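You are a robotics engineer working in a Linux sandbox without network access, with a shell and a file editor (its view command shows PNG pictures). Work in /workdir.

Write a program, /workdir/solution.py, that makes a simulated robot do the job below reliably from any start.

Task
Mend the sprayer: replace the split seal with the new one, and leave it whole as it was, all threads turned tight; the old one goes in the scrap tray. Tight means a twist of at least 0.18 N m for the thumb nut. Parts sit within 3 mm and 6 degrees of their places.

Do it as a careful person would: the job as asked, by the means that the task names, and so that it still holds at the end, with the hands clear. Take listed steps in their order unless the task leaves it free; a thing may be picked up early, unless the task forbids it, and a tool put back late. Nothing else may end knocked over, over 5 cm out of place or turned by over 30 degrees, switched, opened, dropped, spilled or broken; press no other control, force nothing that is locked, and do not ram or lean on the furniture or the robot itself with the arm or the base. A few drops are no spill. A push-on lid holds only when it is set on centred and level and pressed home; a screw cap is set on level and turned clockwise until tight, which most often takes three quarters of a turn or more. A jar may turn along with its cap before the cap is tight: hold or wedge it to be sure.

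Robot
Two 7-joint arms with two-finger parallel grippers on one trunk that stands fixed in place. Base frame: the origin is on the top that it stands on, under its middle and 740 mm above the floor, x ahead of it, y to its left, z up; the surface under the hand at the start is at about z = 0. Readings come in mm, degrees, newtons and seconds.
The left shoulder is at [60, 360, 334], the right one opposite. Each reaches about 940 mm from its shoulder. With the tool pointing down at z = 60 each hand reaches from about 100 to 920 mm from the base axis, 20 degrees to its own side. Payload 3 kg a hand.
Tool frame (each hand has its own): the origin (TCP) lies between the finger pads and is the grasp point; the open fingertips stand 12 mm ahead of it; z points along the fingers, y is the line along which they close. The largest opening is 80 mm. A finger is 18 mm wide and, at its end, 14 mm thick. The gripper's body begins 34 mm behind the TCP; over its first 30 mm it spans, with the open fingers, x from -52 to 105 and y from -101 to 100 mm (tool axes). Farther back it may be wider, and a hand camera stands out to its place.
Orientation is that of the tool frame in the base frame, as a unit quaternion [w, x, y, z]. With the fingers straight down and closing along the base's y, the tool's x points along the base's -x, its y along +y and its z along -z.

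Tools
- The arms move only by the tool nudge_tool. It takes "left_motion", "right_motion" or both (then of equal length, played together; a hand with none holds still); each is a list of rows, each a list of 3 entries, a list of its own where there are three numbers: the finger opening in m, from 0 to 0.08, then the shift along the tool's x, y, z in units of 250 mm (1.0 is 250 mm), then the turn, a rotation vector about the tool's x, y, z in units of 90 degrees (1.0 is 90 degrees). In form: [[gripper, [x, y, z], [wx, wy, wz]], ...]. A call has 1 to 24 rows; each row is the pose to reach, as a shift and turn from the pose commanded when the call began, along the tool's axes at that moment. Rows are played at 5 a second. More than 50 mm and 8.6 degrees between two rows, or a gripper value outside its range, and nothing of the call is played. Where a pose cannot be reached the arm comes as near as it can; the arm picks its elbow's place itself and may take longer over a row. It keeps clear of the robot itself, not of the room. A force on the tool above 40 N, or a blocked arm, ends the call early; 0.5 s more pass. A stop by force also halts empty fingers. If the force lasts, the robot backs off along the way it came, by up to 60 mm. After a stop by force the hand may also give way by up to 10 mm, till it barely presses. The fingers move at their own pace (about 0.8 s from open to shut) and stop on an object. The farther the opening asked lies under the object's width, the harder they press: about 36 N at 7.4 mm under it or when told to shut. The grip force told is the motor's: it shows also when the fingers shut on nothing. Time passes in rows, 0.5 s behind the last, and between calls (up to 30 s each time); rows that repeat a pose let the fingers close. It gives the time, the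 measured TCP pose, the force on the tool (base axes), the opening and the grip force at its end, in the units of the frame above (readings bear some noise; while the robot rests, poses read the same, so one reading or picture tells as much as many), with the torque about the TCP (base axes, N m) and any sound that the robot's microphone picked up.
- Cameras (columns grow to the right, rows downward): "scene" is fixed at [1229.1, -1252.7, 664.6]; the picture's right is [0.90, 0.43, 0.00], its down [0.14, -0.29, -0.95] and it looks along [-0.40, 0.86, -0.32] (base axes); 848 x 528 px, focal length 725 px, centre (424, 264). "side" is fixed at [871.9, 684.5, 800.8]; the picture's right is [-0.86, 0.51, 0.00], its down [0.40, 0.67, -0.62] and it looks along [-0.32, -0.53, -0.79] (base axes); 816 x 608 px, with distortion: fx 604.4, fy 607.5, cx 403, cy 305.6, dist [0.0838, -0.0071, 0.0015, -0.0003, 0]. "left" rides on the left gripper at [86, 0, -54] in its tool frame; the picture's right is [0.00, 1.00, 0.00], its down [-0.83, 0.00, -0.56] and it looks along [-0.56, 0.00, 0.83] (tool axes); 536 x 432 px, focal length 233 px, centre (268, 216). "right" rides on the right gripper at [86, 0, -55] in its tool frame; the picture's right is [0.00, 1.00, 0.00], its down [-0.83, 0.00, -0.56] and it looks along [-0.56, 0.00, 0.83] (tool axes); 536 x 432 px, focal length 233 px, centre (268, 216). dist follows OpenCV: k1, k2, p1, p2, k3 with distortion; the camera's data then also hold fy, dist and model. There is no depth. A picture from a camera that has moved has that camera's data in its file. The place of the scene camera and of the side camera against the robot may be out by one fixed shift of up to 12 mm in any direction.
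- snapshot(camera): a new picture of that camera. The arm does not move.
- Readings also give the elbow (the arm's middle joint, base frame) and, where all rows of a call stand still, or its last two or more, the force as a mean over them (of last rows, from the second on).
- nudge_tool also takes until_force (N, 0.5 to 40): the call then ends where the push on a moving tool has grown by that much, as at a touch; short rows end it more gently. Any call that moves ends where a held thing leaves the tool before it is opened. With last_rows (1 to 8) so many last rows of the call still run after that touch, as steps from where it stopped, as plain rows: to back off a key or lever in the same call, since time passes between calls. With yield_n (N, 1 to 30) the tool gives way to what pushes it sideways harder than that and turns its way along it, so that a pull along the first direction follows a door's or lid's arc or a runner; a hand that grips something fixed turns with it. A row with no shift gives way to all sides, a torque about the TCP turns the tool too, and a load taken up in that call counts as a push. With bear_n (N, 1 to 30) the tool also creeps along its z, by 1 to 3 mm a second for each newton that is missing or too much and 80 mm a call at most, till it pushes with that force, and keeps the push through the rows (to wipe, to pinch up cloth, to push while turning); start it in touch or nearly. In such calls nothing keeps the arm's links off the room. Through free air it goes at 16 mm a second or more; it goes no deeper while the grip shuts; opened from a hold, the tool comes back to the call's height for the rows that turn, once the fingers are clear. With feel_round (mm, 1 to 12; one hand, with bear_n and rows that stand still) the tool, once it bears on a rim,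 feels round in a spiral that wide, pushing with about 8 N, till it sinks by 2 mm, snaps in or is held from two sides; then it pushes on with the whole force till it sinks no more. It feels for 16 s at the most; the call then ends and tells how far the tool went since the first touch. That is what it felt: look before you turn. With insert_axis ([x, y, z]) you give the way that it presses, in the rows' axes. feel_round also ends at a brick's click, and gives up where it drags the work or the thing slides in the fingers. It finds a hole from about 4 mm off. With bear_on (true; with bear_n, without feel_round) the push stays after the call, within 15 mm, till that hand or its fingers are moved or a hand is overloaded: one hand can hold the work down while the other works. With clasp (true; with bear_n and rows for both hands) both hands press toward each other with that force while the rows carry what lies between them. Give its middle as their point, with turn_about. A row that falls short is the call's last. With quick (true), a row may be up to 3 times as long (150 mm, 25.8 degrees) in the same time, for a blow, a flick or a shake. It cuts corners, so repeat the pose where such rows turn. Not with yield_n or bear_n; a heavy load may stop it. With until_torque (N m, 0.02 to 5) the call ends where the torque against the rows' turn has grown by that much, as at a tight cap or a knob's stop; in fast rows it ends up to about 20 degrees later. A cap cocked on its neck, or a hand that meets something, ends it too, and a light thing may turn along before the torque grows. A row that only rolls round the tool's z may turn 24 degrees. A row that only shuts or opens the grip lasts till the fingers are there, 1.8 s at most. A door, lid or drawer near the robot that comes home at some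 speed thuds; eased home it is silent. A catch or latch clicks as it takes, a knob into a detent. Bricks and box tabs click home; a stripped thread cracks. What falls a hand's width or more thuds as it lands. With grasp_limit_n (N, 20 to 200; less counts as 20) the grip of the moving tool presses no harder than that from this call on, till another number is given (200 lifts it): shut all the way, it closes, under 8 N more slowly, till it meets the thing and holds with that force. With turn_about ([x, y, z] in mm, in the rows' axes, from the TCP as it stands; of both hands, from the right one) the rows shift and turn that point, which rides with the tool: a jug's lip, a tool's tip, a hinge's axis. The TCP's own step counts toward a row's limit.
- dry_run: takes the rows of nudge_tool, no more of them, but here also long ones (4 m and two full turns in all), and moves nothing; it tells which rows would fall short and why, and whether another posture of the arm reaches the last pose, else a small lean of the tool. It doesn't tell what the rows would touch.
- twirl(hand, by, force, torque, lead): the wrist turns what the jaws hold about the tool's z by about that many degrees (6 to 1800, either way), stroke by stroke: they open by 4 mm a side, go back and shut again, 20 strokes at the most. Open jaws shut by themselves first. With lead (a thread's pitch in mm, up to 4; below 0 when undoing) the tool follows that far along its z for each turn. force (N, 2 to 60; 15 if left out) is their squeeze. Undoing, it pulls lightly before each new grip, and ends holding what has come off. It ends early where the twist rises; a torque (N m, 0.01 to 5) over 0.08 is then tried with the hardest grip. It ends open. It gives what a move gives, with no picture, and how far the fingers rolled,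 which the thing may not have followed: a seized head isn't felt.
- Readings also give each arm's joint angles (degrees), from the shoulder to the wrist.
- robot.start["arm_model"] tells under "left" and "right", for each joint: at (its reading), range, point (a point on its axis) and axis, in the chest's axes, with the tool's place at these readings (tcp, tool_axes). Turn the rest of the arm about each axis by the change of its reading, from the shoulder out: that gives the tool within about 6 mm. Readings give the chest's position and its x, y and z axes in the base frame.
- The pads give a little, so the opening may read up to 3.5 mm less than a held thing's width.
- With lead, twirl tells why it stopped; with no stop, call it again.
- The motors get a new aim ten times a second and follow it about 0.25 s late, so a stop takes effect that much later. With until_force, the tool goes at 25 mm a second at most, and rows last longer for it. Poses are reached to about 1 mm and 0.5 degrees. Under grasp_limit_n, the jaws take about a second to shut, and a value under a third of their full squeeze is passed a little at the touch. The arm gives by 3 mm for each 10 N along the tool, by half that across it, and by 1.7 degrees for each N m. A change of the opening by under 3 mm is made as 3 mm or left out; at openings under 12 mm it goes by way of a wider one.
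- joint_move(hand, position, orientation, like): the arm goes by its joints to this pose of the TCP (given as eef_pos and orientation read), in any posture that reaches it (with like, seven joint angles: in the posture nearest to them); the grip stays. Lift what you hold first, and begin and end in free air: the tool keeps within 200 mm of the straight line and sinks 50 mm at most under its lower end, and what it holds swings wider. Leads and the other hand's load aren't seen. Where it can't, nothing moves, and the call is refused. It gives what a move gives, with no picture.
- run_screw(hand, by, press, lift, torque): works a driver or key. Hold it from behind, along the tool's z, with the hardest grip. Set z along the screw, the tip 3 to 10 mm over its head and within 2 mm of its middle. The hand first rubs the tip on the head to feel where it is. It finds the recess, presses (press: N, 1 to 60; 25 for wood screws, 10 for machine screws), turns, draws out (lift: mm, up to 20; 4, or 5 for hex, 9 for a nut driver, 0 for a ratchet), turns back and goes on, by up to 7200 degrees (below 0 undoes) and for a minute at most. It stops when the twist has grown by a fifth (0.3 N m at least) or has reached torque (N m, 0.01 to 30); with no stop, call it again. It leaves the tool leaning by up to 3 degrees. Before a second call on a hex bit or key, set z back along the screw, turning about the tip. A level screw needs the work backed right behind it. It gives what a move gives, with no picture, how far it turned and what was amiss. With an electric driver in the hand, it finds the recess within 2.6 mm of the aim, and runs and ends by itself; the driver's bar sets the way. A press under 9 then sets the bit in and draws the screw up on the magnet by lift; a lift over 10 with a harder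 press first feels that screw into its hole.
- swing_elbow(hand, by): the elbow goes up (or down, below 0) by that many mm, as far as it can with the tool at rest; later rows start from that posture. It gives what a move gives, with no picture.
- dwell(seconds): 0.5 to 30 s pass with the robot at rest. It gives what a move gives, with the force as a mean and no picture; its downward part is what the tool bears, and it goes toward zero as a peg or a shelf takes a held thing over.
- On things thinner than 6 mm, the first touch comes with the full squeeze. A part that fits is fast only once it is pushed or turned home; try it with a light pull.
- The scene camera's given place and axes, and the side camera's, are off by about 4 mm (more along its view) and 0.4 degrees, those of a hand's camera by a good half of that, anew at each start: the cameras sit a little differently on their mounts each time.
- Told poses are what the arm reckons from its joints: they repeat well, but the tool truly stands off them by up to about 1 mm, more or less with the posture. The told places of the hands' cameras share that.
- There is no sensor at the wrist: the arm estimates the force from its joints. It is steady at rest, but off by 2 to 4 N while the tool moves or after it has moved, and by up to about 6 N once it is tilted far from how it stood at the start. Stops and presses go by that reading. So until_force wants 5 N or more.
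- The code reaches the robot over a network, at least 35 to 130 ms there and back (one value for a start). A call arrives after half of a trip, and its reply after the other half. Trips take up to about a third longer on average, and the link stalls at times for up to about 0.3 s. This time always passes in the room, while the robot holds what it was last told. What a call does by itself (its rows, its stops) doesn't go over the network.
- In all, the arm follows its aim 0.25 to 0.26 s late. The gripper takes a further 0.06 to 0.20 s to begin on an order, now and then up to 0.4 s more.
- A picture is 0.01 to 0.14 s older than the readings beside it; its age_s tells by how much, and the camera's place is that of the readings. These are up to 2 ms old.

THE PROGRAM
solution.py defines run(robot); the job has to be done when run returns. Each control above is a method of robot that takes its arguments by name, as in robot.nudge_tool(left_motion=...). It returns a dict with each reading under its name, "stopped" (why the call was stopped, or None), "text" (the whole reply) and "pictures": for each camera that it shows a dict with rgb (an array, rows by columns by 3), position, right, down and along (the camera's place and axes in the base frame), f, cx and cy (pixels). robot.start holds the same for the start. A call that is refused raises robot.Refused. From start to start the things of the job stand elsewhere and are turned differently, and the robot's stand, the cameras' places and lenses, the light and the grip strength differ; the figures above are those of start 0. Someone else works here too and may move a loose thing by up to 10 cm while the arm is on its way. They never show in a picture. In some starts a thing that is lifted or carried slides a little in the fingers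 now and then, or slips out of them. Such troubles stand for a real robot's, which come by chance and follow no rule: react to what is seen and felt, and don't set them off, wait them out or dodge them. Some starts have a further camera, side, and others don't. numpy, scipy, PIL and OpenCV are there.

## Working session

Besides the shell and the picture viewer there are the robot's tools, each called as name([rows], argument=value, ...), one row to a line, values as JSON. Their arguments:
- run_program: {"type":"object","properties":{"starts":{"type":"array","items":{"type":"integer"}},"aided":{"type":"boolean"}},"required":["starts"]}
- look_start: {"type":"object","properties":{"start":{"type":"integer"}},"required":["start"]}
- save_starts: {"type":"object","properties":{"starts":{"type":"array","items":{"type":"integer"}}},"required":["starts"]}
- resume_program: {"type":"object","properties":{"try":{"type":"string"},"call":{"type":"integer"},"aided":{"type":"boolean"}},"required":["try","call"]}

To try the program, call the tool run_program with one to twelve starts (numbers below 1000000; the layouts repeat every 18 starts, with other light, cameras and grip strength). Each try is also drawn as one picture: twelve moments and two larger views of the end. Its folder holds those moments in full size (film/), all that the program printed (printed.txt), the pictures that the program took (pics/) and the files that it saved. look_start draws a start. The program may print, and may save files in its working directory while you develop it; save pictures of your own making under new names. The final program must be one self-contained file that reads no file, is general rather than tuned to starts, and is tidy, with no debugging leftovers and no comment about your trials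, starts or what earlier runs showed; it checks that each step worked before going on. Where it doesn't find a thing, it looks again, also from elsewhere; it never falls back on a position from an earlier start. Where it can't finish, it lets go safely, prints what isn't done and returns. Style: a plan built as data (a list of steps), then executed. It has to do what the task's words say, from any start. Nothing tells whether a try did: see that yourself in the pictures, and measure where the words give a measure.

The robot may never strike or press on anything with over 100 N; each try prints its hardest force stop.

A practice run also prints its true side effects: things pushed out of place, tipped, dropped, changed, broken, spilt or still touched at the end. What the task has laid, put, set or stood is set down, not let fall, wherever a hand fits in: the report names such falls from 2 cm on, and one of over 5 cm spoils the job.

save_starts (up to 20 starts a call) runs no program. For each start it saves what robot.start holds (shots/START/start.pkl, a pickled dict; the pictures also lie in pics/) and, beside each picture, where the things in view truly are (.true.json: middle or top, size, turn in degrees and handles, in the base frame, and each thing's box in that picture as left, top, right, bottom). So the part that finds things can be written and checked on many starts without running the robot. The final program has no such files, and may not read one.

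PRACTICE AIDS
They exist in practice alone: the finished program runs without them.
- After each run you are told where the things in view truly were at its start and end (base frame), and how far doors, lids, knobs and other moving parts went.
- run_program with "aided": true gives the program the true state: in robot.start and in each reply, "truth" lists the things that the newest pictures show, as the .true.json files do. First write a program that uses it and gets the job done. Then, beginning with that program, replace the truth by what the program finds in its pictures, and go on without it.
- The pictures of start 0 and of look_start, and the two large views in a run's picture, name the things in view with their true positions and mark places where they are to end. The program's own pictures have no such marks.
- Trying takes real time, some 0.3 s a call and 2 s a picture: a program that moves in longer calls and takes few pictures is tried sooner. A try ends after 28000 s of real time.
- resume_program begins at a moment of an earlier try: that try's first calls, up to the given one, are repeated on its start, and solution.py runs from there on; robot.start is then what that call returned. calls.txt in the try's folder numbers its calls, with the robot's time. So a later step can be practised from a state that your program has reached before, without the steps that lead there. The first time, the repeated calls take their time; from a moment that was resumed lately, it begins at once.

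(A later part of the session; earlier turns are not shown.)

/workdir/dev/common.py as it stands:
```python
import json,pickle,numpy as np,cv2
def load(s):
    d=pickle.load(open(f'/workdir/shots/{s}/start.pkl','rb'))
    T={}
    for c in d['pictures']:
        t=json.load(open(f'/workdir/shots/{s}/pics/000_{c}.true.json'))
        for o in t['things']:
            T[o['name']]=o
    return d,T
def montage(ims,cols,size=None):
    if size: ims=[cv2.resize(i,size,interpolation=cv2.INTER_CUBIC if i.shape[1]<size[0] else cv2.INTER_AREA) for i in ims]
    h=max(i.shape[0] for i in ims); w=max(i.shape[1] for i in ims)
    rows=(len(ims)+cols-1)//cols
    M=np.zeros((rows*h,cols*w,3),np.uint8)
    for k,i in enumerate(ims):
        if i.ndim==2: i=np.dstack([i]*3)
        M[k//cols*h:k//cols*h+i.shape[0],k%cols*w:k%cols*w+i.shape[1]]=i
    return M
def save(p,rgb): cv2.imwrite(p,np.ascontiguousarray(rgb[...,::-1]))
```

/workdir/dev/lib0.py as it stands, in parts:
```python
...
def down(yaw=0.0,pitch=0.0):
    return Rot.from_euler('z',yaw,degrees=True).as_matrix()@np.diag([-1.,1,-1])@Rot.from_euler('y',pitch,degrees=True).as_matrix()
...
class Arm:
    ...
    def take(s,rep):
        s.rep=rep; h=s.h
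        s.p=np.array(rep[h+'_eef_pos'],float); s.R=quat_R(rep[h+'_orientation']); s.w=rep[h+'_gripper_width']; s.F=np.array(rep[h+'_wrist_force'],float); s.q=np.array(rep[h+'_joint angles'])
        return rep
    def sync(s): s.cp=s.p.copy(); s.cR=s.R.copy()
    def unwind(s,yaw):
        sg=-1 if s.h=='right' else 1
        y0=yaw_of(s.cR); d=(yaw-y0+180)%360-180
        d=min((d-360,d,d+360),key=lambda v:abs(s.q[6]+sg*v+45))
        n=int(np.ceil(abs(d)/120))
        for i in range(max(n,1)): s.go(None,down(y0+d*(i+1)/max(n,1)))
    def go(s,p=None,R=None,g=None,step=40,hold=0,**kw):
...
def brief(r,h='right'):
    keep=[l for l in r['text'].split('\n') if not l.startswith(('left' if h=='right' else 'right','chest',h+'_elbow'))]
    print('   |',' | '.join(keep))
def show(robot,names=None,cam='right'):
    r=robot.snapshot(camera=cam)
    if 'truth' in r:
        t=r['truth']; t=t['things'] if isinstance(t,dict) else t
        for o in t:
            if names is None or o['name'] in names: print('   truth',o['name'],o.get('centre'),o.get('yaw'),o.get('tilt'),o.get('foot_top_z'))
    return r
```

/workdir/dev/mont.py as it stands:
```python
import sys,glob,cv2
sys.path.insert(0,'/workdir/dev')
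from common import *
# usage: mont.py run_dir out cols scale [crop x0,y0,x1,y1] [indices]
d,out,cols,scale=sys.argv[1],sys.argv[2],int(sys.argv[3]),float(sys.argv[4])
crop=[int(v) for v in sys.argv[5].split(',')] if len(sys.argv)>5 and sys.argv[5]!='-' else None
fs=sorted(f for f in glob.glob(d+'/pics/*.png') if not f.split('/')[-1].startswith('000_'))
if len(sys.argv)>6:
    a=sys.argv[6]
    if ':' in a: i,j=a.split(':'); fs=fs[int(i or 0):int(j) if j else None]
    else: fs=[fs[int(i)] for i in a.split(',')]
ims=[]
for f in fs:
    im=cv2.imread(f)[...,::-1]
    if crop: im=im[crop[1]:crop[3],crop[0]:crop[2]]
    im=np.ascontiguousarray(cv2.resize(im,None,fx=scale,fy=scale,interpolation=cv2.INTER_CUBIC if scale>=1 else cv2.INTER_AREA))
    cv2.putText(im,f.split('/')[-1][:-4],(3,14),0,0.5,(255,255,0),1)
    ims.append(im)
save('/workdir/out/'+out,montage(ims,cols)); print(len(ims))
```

View /workdir/out/m.png

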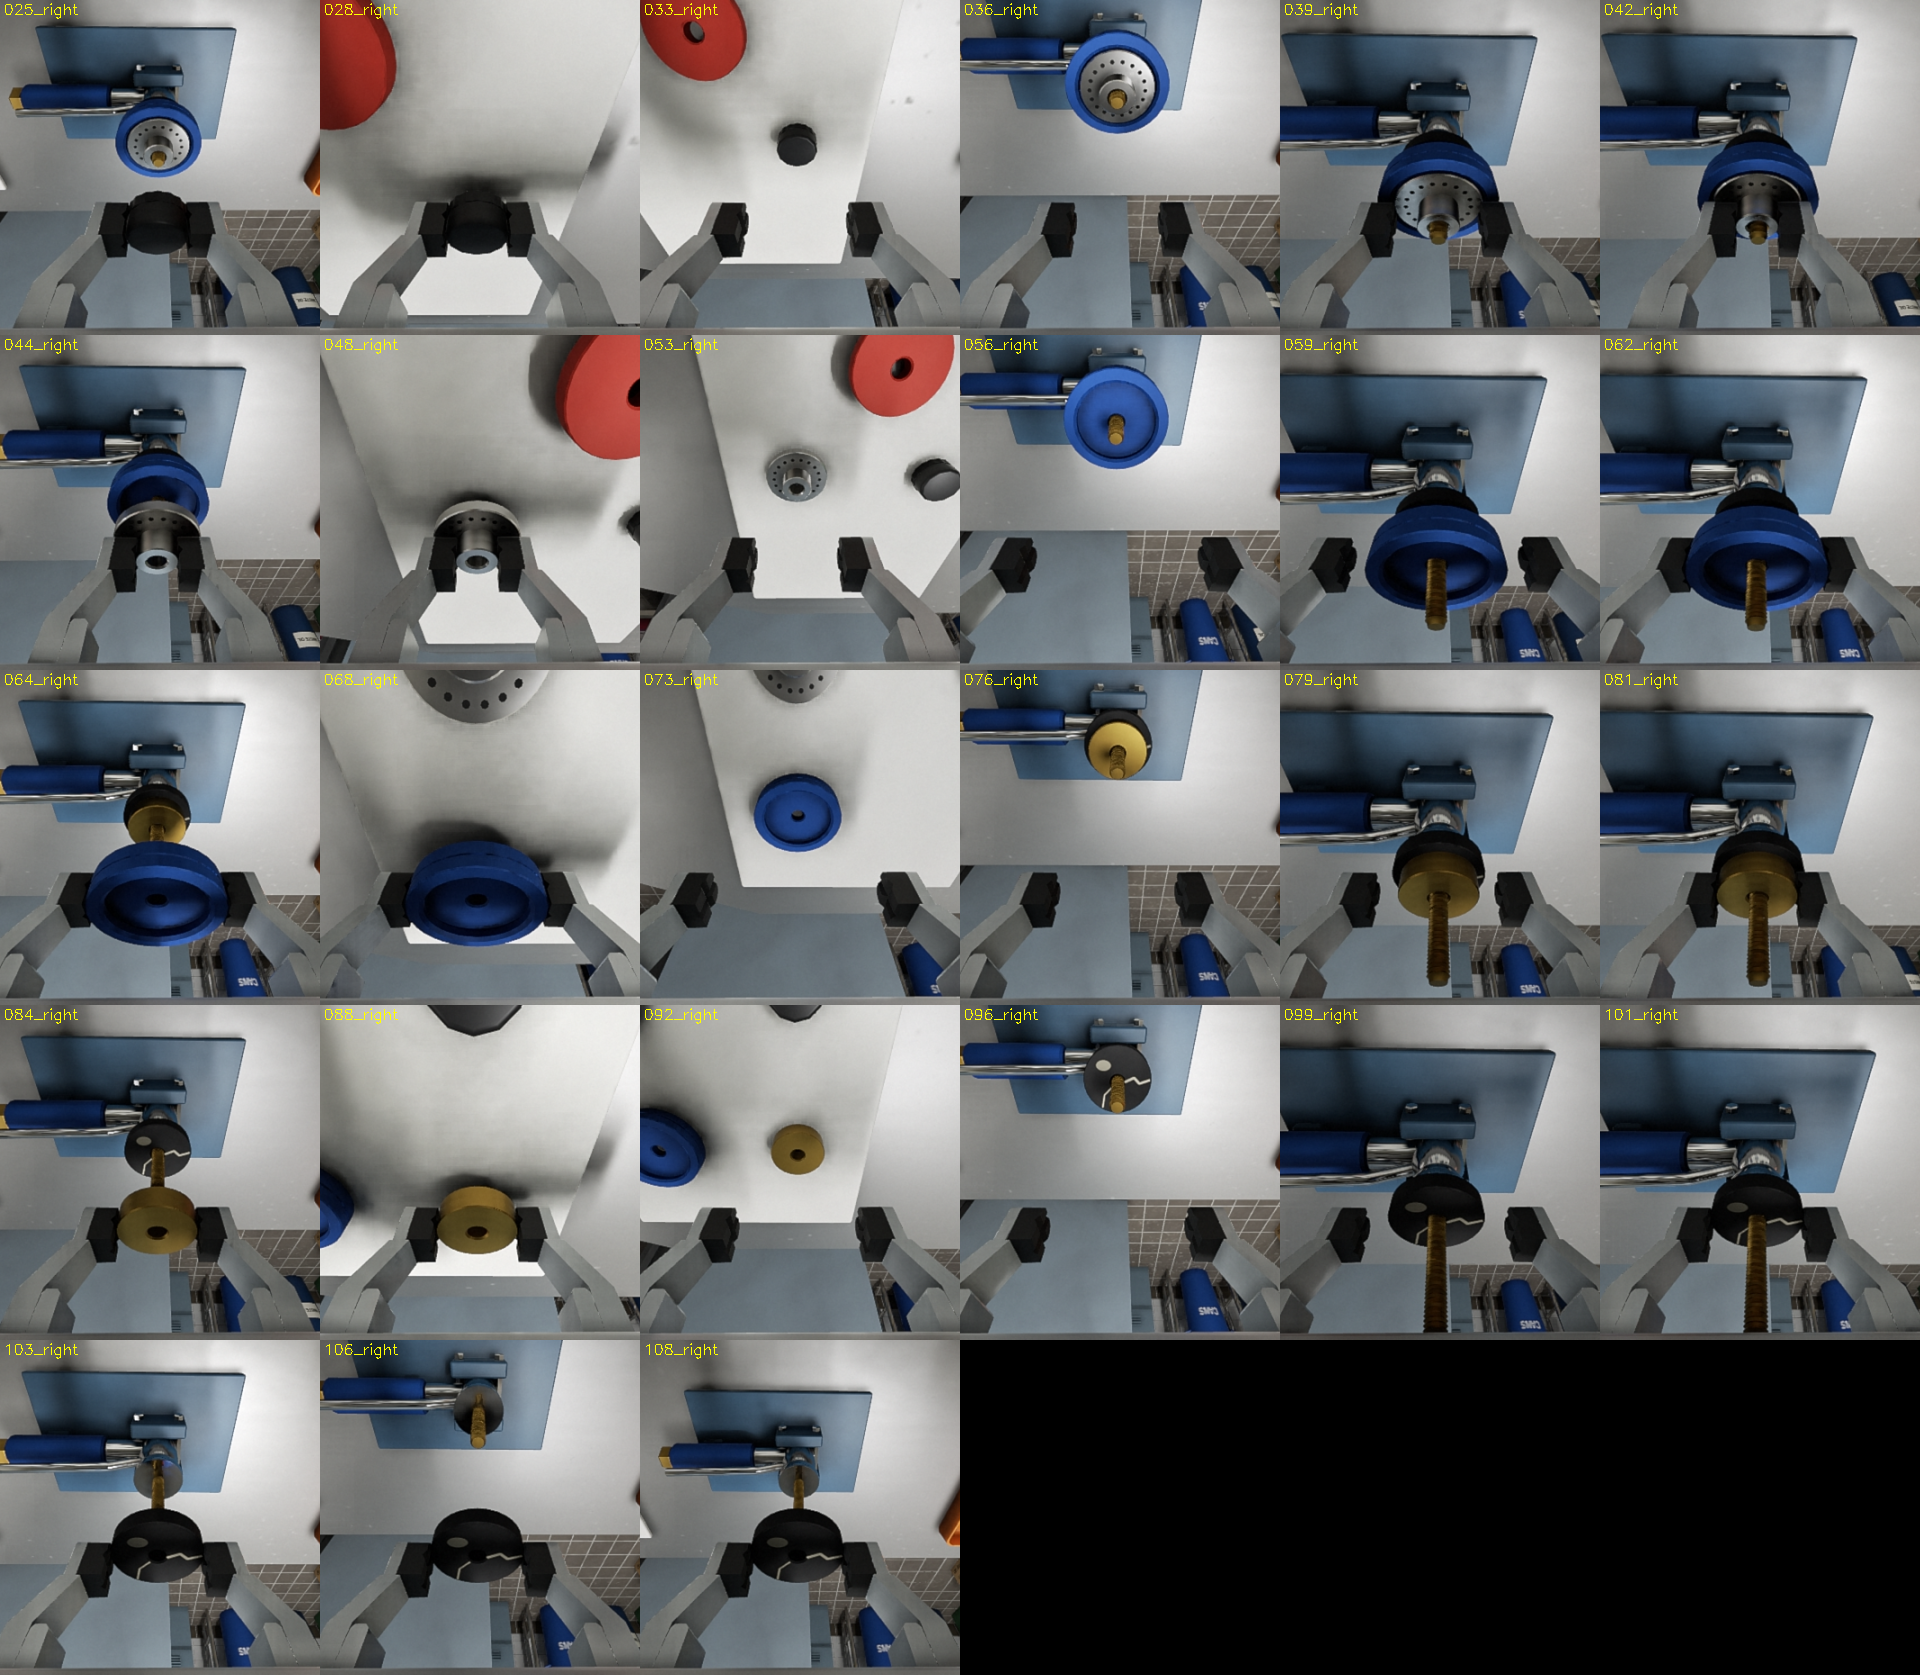

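```bash
cd /workdir; python3 dev/mont.py runs/006_start1 m.png 3 3.5 178,250,358,432 1,7,11,13,20,23; cat dev/lib0.py > solution.py; cat >> solution.py <<'EOF'
def fine(a,p,R):
    for i in range(4):
        e=np.array(p)-a.p; er=Rot.from_matrix(a.R.T@R).as_rotvec(degrees=True)
        if np.linalg.norm(e[:2])<0.25 and abs(e[2])<0.6 and np.linalg.norm(er)<0.25: break
        a.sync(); a.go(p,R)
    a.sync()
def run(robot):
    a=Arm(robot,'right'); a.g=0.0
    c=np.array([527.2,-12.6])
    for dx,dy in [(0,0),(0,1),(0,1.5),(0,2),(0,3),(0,-1),(0,-2),(0,-3),(1,0),(2,0),(3,0),(-1,0),(-2,0),(-3,0)]:
        print('=====',dx,dy)
        a.go([c[0]+dx,c[1]+dy,141],down(0)); fine(a,[c[0]+dx,c[1]+dy,141],down(0))
        r=a.go([c[0]+dx,c[1]+dy,125],step=1,until_force=7)
        print('RESULT',dx,dy,a.p,a.F,bool(r['stopped']))
        a.go([a.cp[0],a.cp[1],143],step=5)
    show(robot)
EOF
tail -3 runs/006_start1/calls.txt
```

```text
6
91 243.7 s snapshot
92 245.5 s nudge_tool
93 245.6 s snapshot
```

View /workdir/out/m.png

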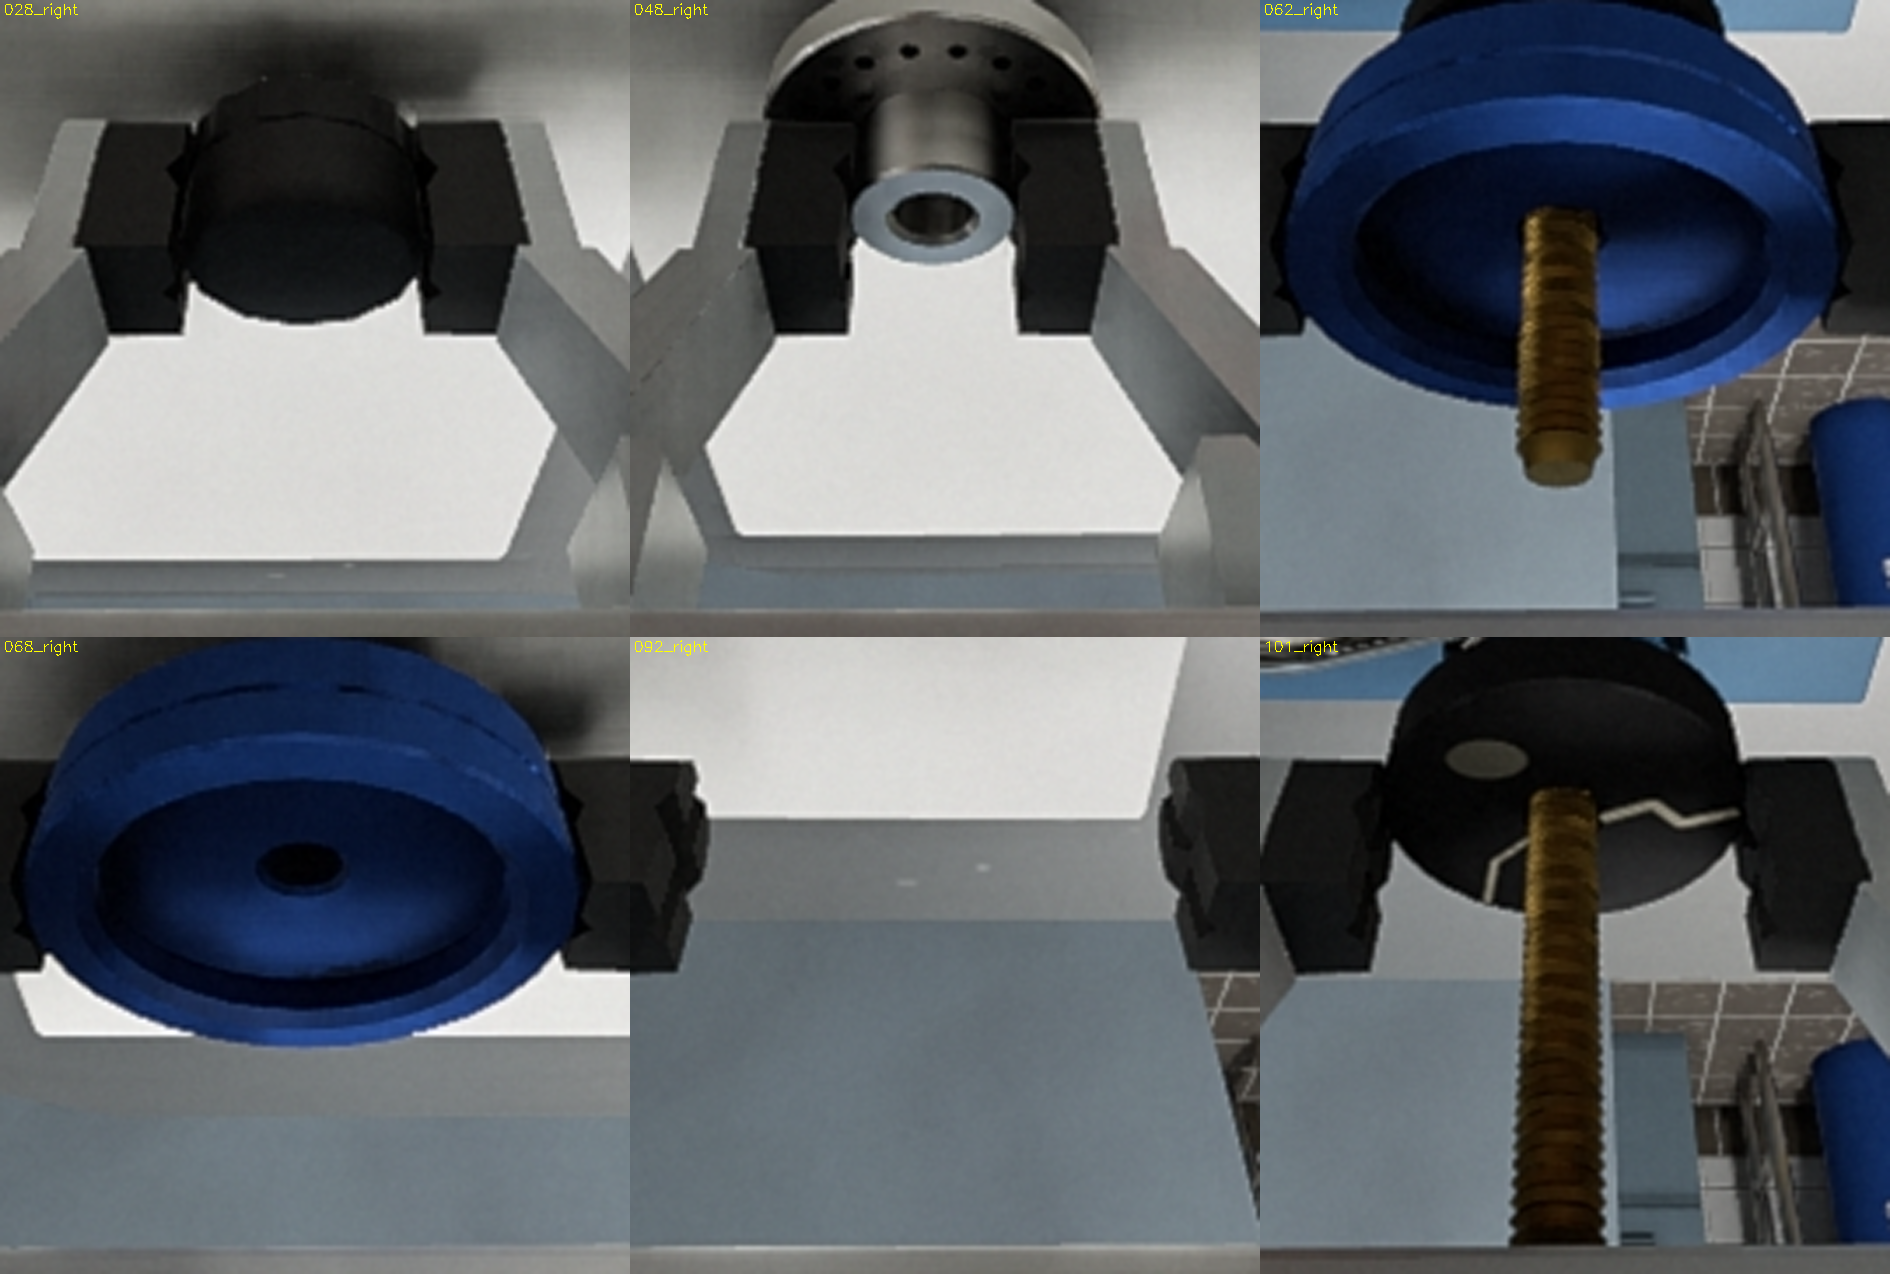

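resume_program(try="006_start1", call=81, aided=true)

```text
start 1: the program ran to its end; ended at 336 s after 99 calls; force stops 0; side effects: none; picture: runs/007_start1/film.png
truly, at the start (base frame, mm): spray valve middle [528.0, -46.0, 63.0], turned 90.0 degrees; new seal middle [430.0, -336.0, 21.0], turned 90.0 degrees; brass diffuser middle [528.0, -13.0, 89.0], turned 90.0 degrees; rubber bumper middle [528.0, -13.0, 101.0], turned 90.0 degrees; spray face middle [528.0, -13.0, 110.0], turned 90.0 degrees; thumb nut middle [528.0, -13.0, 126.0], turned 90.0 degrees; split seal middle [528.0, -13.0, 80.0], turned 90.0 degrees; spray scrap top [588.0, 260.0, 4.0], turned 90.0 degrees; scrap tray middle [588.0, 260.0, 14.0], turned 90.0 degrees; white parts board middle [530.0, -337.0, 8.0], turned 90.0 degrees; sprayer leaflet middle [223.0, 22.0, 133.0], turned 88.0 degrees
truly, at the end (base frame, mm): spray valve middle [528.0, -46.0, 63.0], turned 90.0 degrees; new seal middle [430.0, -337.0, 21.0], turned 90.0 degrees; brass diffuser middle [590.0, -290.0, 14.0], turned 89.0 degrees; rubber bumper middle [590.0, -385.0, 15.0], turned 90.0 degrees; spray face middle [500.0, -386.0, 17.0], turned 90.0 degrees; thumb nut middle [500.0, -291.0, 16.0], turned 88.0 degrees; split seal middle [528.0, -13.0, 80.0], turned 90.0 degrees; spray scrap top [588.0, 260.0, 4.0], turned 90.0 degrees; scrap tray middle [588.0, 260.0, 14.0], turned 90.0 degrees; sprayer leaflet middle [223.0, 22.0, 133.0], turned 88.0 degrees; white parts board middle [530.0, -338.0, 8.0], turned 90.0 degrees
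] t 321.9 
===== -2 0
go [525.2 -12.6 141. ] err [ 0.8  0.  -0.3] [-0.   0.2 -0.1] w 0.0 16.7 F [-0.3  1.  -0.2] t 322.6 
go [525.2 -12.6 141. ] err [ 0.2 -0.2 -0.1] [ 0.1 -0.5  0.3] w 0.0 16.4 F [ 0.6  0.2 -2.4] t 323.4 
go [525.2 -12.6 141. ] err [-0.7  0.6 -0.7] [ 0.   0.3 -0.2] w 0.0 17.0 F [ 1.2  0.6 -1.4] t 324.3 
go [525.2 -12.6 141. ] err [ 0.  -0.3  0.7] [ 0.1 -0.3 -0.2] w 0.0 16.9 F [ 0.6  0.1 -1.1] t 325.1 
go [525.2 -12.6 141. ] err [ 0.  -0.3  0.6] [-0.5 -0.   0.3] w 0.0 17.1 F [ 0.7 -0.2 -2. ] t 325.8 
go [525.2 -12.6 125. ] err [-0.1 -0.1 12.1] [0.5 0.3 0. ] w 0.0 16.4 F [1.5 1.3 0. ] t 328.1 stopped in row 8 (right hand): the force on the tool changed by as much as was asked; the commanded pose now lies on the row's line, as far along as the tool got
RESULT -2 0 [525.1 -12.7 137.1] [1.5 1.3 0. ] True
go [525.1 -12.7 143. ] err [ 0.3  0.2 -0.1] [0. 0. 0.] w 0.0 16.5 F [ 0.4  1.5 -0.7] t 329.1 
===== -3 0
go [524.2 -12.6 141. ] err [-0.5 -0.1 -0.1] [-0.3  0.  -0.2] w 0.0 17.2 F [ 1.1 -0.3 -0.9] t 329.9 
go [524.2 -12.6 141. ] err [ 0.7  0.3 -0.2] [0.5 0.1 0.2] w 0.0 17.0 F [ 1.5  1.  -1.1] t 330.7 
go [524.2 -12.6 141. ] err [-0.1 -0.5  0.7] [-0.6 -0.2  0.1] w 0.0 17.1 F [1.5 1.1 0. ] t 331.5 
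go [524.2 -12.6 141. ] err [-0.4  0.  -0.3] [ 0.3 -0.1 -0.3] w 0.0 16.7 F [-0.6  1.  -1.3] t 332.3 
go [524.2 -12.6 141. ] err [ 0.2  1.  -0.2] [0.  0.2 0.2] w 0.0 16.9 F [-0.2  1.1  0.1] t 333.2 
go [524.2 -12.6 125. ] err [ 1.   0.1 12.2] [-0.1  0.  -0. ] w 0.0 16.6 F [ 0.4  1.5 -0.2] t 335.1 stopped in row 7 (right hand): the force on the tool changed by as much as was asked; the commanded pose now lies on the row's line, as far along as the tool got
RESULT -3 0 [525.2 -12.5 137.2] [ 0.4  1.5 -0.2] True
go [525.2 -12.5 143. ] err [-0.1  0.1 -0.5] [0. 0. 0.] w 0.0 16.5 F [ 0.   0.1 -2.1] t 336.1 
   truth spray valve [528.0, -46.0, 63.0] 90.0 0 [0.0, 125.0]
   truth new seal [430.0, -337.0, 21.0] 90.0 0 [16.0, 25.0]
   truth brass diffuser [590.0, -290.0, 14.0] 89.0 0 [8.0, 19.0]
   truth rubber bumper [590.0, -385.0, 15.0] 90.0 0 [8.0, 21.0]
   truth spray face [500.0, -386.0, 17.0] 90.0 0 [8.0, 25.0]
   truth thumb nut [500.0, -291.0, 16.0] 88.0 0 [8.0, 23.0]
   truth split seal [528.0, -13.0, 80.0] 90.0 0 [75.0, 84.0]
   truth spray scrap None 90.0 None None
   truth scrap tray [588.0, 260.0, 14.0] 90.0 0 [0.0, 28.0]
   truth sprayer leaflet [223.0, 22.0, 133.0] 88.0 0 [0.0, 265.0]
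   truth white parts board [530.0, -338.0, 8.0] 90.0 0 [0.0, 16.0]
```

```bash
cd /workdir; cat dev/lib0.py > solution.py; cat >> solution.py <<'EOF'
def run(robot):
    a=Arm(robot,'right'); a.g=0.0
    c=np.array([527.2,-12.6])
    for dx,dy in [(0,0),(0,1),(0,1.5),(0,2),(0,3),(0,-1),(0,-2),(0,-3),(1,0),(2,0),(3,0),(-1,0),(-2,0),(-3,0)]:
        print('=====',dx,dy)
        a.go([c[0]+dx,c[1]+dy,146],down(0))
        a.go([c[0]+dx,c[1]+dy,144],down(0)); p0=a.p.copy()
        r=a.go([c[0]+dx,c[1]+dy,128],step=1,until_force=7)
        print('RESULT',dx,dy,np.round(p0[:2]-c,1),np.round(a.p[:2]-c,1),a.p[2],a.F,bool(r['stopped']))
        a.go([a.cp[0],a.cp[1],148],step=5)
    show(robot,['split seal','spray valve'])
EOF
```

```text
(no output)
```

resume_program(try="006_start1", call=92, aided=true)

```text
start 1: the program ran to its end; ended at 318 s after 57 calls; force stops 0; side effects: spray seal split is still touched; picture: runs/008_start1/film.png
truly, at the start (base frame, mm): spray valve middle [528.0, -46.0, 63.0], turned 90.0 degrees; new seal middle [430.0, -336.0, 21.0], turned 90.0 degrees; brass diffuser middle [528.0, -13.0, 89.0], turned 90.0 degrees; rubber bumper middle [528.0, -13.0, 101.0], turned 90.0 degrees; spray face middle [528.0, -13.0, 110.0], turned 90.0 degrees; thumb nut middle [528.0, -13.0, 126.0], turned 90.0 degrees; split seal middle [528.0, -13.0, 80.0], turned 90.0 degrees; spray scrap top [588.0, 260.0, 4.0], turned 90.0 degrees; scrap tray middle [588.0, 260.0, 14.0], turned 90.0 degrees; white parts board middle [530.0, -337.0, 8.0], turned 90.0 degrees; sprayer leaflet middle [223.0, 22.0, 133.0], turned 88.0 degrees
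truly, at the end (base frame, mm): spray valve middle [527.0, -46.0, 63.0], turned 90.0 degrees; new seal middle [430.0, -337.0, 21.0], turned 90.0 degrees; brass diffuser middle [590.0, -290.0, 14.0], turned 89.0 degrees; rubber bumper middle [590.0, -385.0, 15.0], turned 90.0 degrees; spray face middle [500.0, -386.0, 17.0], turned 90.0 degrees; thumb nut middle [500.0, -291.0, 16.0], turned 88.0 degrees; split seal middle [524.0, -13.0, 137.0], turned 86.0 degrees; spray scrap top [588.0, 260.0, 4.0], turned 90.0 degrees; scrap tray middle [588.0, 260.0, 14.0], turned 90.0 degrees; sprayer leaflet middle [223.0, 22.0, 133.0], turned 88.0 degrees; white parts board middle [530.0, -338.0, 8.0], turned 90.0 degrees
2  0.2] [ 0.1 -0.1  0.3] w 42.6 20.1 F [-0.6  0.5 -0.5] t 299.9 
go [530.2 -12.6 128. ] err [ 0.2 -0.3  8.8] [ 0.1 -0.2  0.3] w 42.6 18.9 F [-0.6  0.7 -0.9] t 303.2 stopped in row 14 (right hand): the force on the tool changed by as much as was asked; the commanded pose now lies on the row's line, as far along as the tool got
RESULT 3 0 [2.8 0.2] [ 3.2 -0.3] 136.8 [-0.6  0.7 -0.9] True
go [530.4 -12.9 148. ] err [-0.2  0.9 -0.1] [0. 0. 0.] w 42.6 19.3 F [ 0.   0.1 -1.1] t 304.4 
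===== -1 0
go [526.2 -12.6 146. ] err [-0.3  0.6  0. ] [-0.   0.2 -0.2] w 42.6 19.6 F [ 1.6 -0.2  0.2] t 305.5 
go [526.2 -12.6 144. ] err [0.1 0.9 1.5] [ 0.   0.1 -0.3] w 42.6 19.1 F [2.  0.6 2.6] t 306.2 
go [526.2 -12.6 128. ] err [-0.9  1.3 14.2] [ 0.   0.2 -0.3] w 42.6 20.2 F [ 1.   0.1 -1.9] t 308.3 stopped in row 7 (right hand): the force on the tool changed by as much as was asked; the commanded pose now lies on the row's line, as far along as the tool got
RESULT -1 0 [-0.9  0.9] [-1.9  1.3] 142.2 [ 1.   0.1 -1.9] True
go [525.3 -11.3 148. ] err [ 0.2  0.1 -0.4] [-0.   0.   0.1] w 42.6 20.2 F [ 0.9  0.7 -1.9] t 309.3 
===== -2 0
go [525.2 -12.6 146. ] err [ 0.4 -0.3 -0.4] [0.  0.2 0.3] w 42.6 19.9 F [-0.2  0.7 -1.3] t 310.1 
go [525.2 -12.6 144. ] err [ 0.6 -0.1 -0.4] [0.  0.2 0.3] w 42.6 19.5 F [ 0.2  0.8 -1.6] t 310.9 
go [525.2 -12.6 128. ] err [ 0.6  0.  13.9] [0.  0.2 0.3] w 42.6 19.7 F [-1.3 -0.4 -0.4] t 312.3 stopped in row 4 (right hand): the force on the tool changed by as much as was asked; the commanded pose now lies on the row's line, as far along as the tool got
RESULT -2 0 [-1.4 -0.1] [-1.4  0. ] 141.9 [-1.3 -0.4 -0.4] True
go [525.8 -12.6 148. ] err [-0.4 -0.2 -0.3] [0. 0. 0.] w 42.6 20.0 F [-0.9 -0.1 -2.3] t 313.3 
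===== -3 0
go [524.2 -12.6 146. ] err [-1.1 -0.8  0.2] [-0.3 -0.2 -0.3] w 42.6 20.1 F [0.  1.2 0.1] t 314.1 
go [524.2 -12.6 144. ] err [-0.7 -0.6  0. ] [-0.3 -0.2 -0.2] w 42.6 19.4 F [-0.3  0.5 -0.5] t 314.9 
go [524.2 -12.6 128. ] err [-0.3  0.  13.6] [-0.3 -0.2 -0.2] w 42.6 19.5 F [ 1.3  1.3 -0.5] t 317.0 stopped in row 7 (right hand): the force on the tool changed by as much as was asked; the commanded pose now lies on the row's line, as far along as the tool got
RESULT -3 0 [-3.7 -0.6] [-3.3  0. ] 141.6 [ 1.3  1.3 -0.5] True
go [523.9 -12.6 148. ] err [ 0.  -1.  -0.2] [0. 0. 0.] w 42.6 19.8 F [-0.7  1.5 -0.9] t 318.0 
   truth spray valve [527.0, -46.0, 63.0] 90.0 0 [0.0, 125.0]
   truth split seal [524.0, -13.0, 137.0] 86.0 7 [129.0, 144.0]
```

```bash
cd /workdir; grep 'RESULT\|truth' runs/008_start1/printed.txt | cut -c1-150
```

```text
RESULT 0 0 [0.1 0.8] [0.2 0.5] 140.9 [-0.4  1.  -0.4] True
RESULT 0 1 [-0.2  0.7] [0.  0.6] 140.9 [ 0.3  1.6 -0.6] True
RESULT 0 1.5 [-0.6  1.4] [0.2 1.4] 141.7 [ 0.1  1.2 -1.2] True
RESULT 0 2 [-0.5  2.2] [-0.4  2.2] 142.4 [-1.   0.1  0.1] True
RESULT 0 3 [0.2 3. ] [0.3 3. ] 142.3 [1.  0.1 0.1] True
RESULT 0 -1 [-0.4 -0.8] [-0.4 -0.7] 128.1 [ 0.4  0.5 -0.8] False
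RESULT 0 -2 [-0.7 -2.1] [-0.1 -1.1] 129.9 [0.9 4.4 0.4] False
RESULT 0 -3 [-0.6 -3.3] [-0.8 -3.1] 142.3 [0.2 0.6 0.3] True
RESULT 1 0 [1.2 0.2] [ 0.8 -0.1] 135.9 [ 0.1  0.7 -0.4] True
RESULT 2 0 [2.4 0.7] [3.  0.1] 139.2 [ 0.7  0.6 -0.5] True
RESULT 3 0 [2.8 0.2] [ 3.2 -0.3] 136.8 [-0.6  0.7 -0.9] True
RESULT -1 0 [-0.9  0.9] [-1.9  1.3] 142.2 [ 1.   0.1 -1.9] True
RESULT -2 0 [-1.4 -0.1] [-1.4  0. ] 141.9 [-1.3 -0.4 -0.4] True
RESULT -3 0 [-3.7 -0.6] [-3.3  0. ] 141.6 [ 1.3  1.3 -0.5] True
   truth spray valve [527.0, -46.0, 63.0] 90.0 0 [0.0, 125.0]
   truth split seal [524.0, -13.0, 137.0] 86.0 7 [129.0, 144.0]
```

```bash
cd /workdir; cat dev/lib0.py > solution.py; cat >> solution.py <<'EOF'
def run(robot):
    T0=time.time()
    a=Arm(robot,'right'); b=Arm(robot,'left')
    known={}
    def upd(r):
        t=r['truth']; t=t['things'] if isinstance(t,dict) else t
        for o in t: known[o['name']]=o
    upd(robot.start)
    def see(n,cam='right'):
        upd(show(robot,[n],cam)); return np.array(known[n]['centre'],float)
    tray=np.array(known['scrap tray']['centre'])
    b.go([tray[0],max(tray[1],known['thumb nut']['centre'][1]+330),260],down(0)); see('scrap tray','left')
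    c=np.array(known['thumb nut']['centre'],float)
    # calibration views
    for yaw,dx,z in ((0,50,200),(0,0,165),(70,30,175),(-70,30,175),(-140,30,175)):
        R=down(yaw); a.go(np.array([c[0],c[1],z])-R[:,0]*dx,R); c=see('thumb nut')
    a.go([c[0],c[1],175],down(-100),g=45); a.go([c[0],c[1],128],hold=2)
    for i in range(4):
        r=a.take(robot.twirl(hand='right',by=-1800,force=20,lead=-1.25)); brief(r); print('real',time.time()-T0)
        if a.w<28: break
    a.sync(); a.g=0
    a.go([a.p[0],a.p[1],165],grasp_limit_n=25); a.unwind(0); see('thumb nut')
    B=known['white parts board']; bc=np.array(B['centre'][:2]); t=np.radians(B['yaw']-90); u=np.array([np.cos(t),np.sin(t)]); v=np.array([-u[1],u[0]])
    spots={'thumb nut':bc-15*u+48*v,'spray face':bc-15*u-48*v,'rubber bumper':bc+75*u-48*v,'brass diffuser':bc+75*u+48*v}
    def put(a,n,s,z,w):
        a.go([s[0],s[1],165]); see(n,a.h); a.go([s[0],s[1],z+8])
        r=a.go([s[0],s[1],z-8],step=2,until_force=5)
        a.go(g=min(80,w+20),hold=3); a.go([s[0],s[1],165])
    put(a,'thumb nut',spots['thumb nut'],21,27)
    for n,z,w,zp in (('spray face',121,19,27),('rubber bumper',103,58,17),('brass diffuser',98,36,22),('split seal',92,45,21)):
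        h=a
        if n=='split seal':
            a.go([bc[0],bc[1],220]); h=b; b.go([c[0],c[1],260])
        h.go([c[0]+45,c[1],175],g=min(80,w+20)); p=see(n,h.h)
        h.go([p[0],p[1],165]); h.go([p[0],p[1],z],hold=1)
        h.go(g=0,hold=3,grasp_limit_n=25)
        h.go([p[0],p[1],145],step=8); h.go([p[0],p[1],165]); see(n,h.h)
        if n=='split seal':
            b.go([tray[0],tray[1],165]); tray=see('scrap tray','left')
        put(h,n,spots.get(n,tray),zp,w)
    b.go([tray[0],max(tray[1],c[1]+330),260]); see('split seal','left')
    print('real',time.time()-T0)
    for n,w,H,grip,seat in (('new seal',45,9,11,75.3),('brass diffuser',36,11,13,84),('rubber bumper',58,13,13,95),('spray face',19,17,19,102),('thumb nut',27,15,13.5,119)):
        print('=====',n)
        p=np.array(known[n]['centre'],float)
        a.go([a.cp[0],a.cp[1],165]); a.go([p[0]+45,p[1],165],g=min(80,w+20)); a.go([p[0]+45,p[1],100]); p=see(n)
        foot=known[n]['foot_top_z'][0]
        a.go([p[0],p[1],100]); a.go([p[0],p[1],foot+grip],hold=1); see(n); a.go(g=0,hold=3,grasp_limit_n=35); see(n)
        off=p-a.p; off[1]=0
        a.go([p[0],p[1],175]); a.go([c[0]+45,c[1],175]); see(n)
        a.go([c[0]-off[0],c[1],175]); a.go([c[0]-off[0],c[1],125+grip+2],hold=1); see(n)
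        r=a.take(robot.nudge_tool(right_motion=[[0,[0,0,0],[0,0,0]]]*3,bear_n=8,feel_round=3)); brief(r); a.sync(); see(n)
        if n!='thumb nut':
            r=a.go([a.p[0],a.p[1],max(seat+grip-3,91.5)],step=2,until_force=9); see(n)
            a.go(g=min(80,w+20),hold=3); a.go([a.cp[0],a.cp[1],165]); see(n)
    print('real',time.time()-T0)
    for i in range(4):
        r=a.take(robot.twirl(hand='right',by=1800,force=20,lead=1.25,torque=0.26)); brief(r); print('real',time.time()-T0); see('thumb nut')
        if r['stopped']: break
    a.sync(); a.g=0.06
    a.go([a.p[0],a.p[1],200]); see('thumb nut')
EOF
```

```text
(no output)
```

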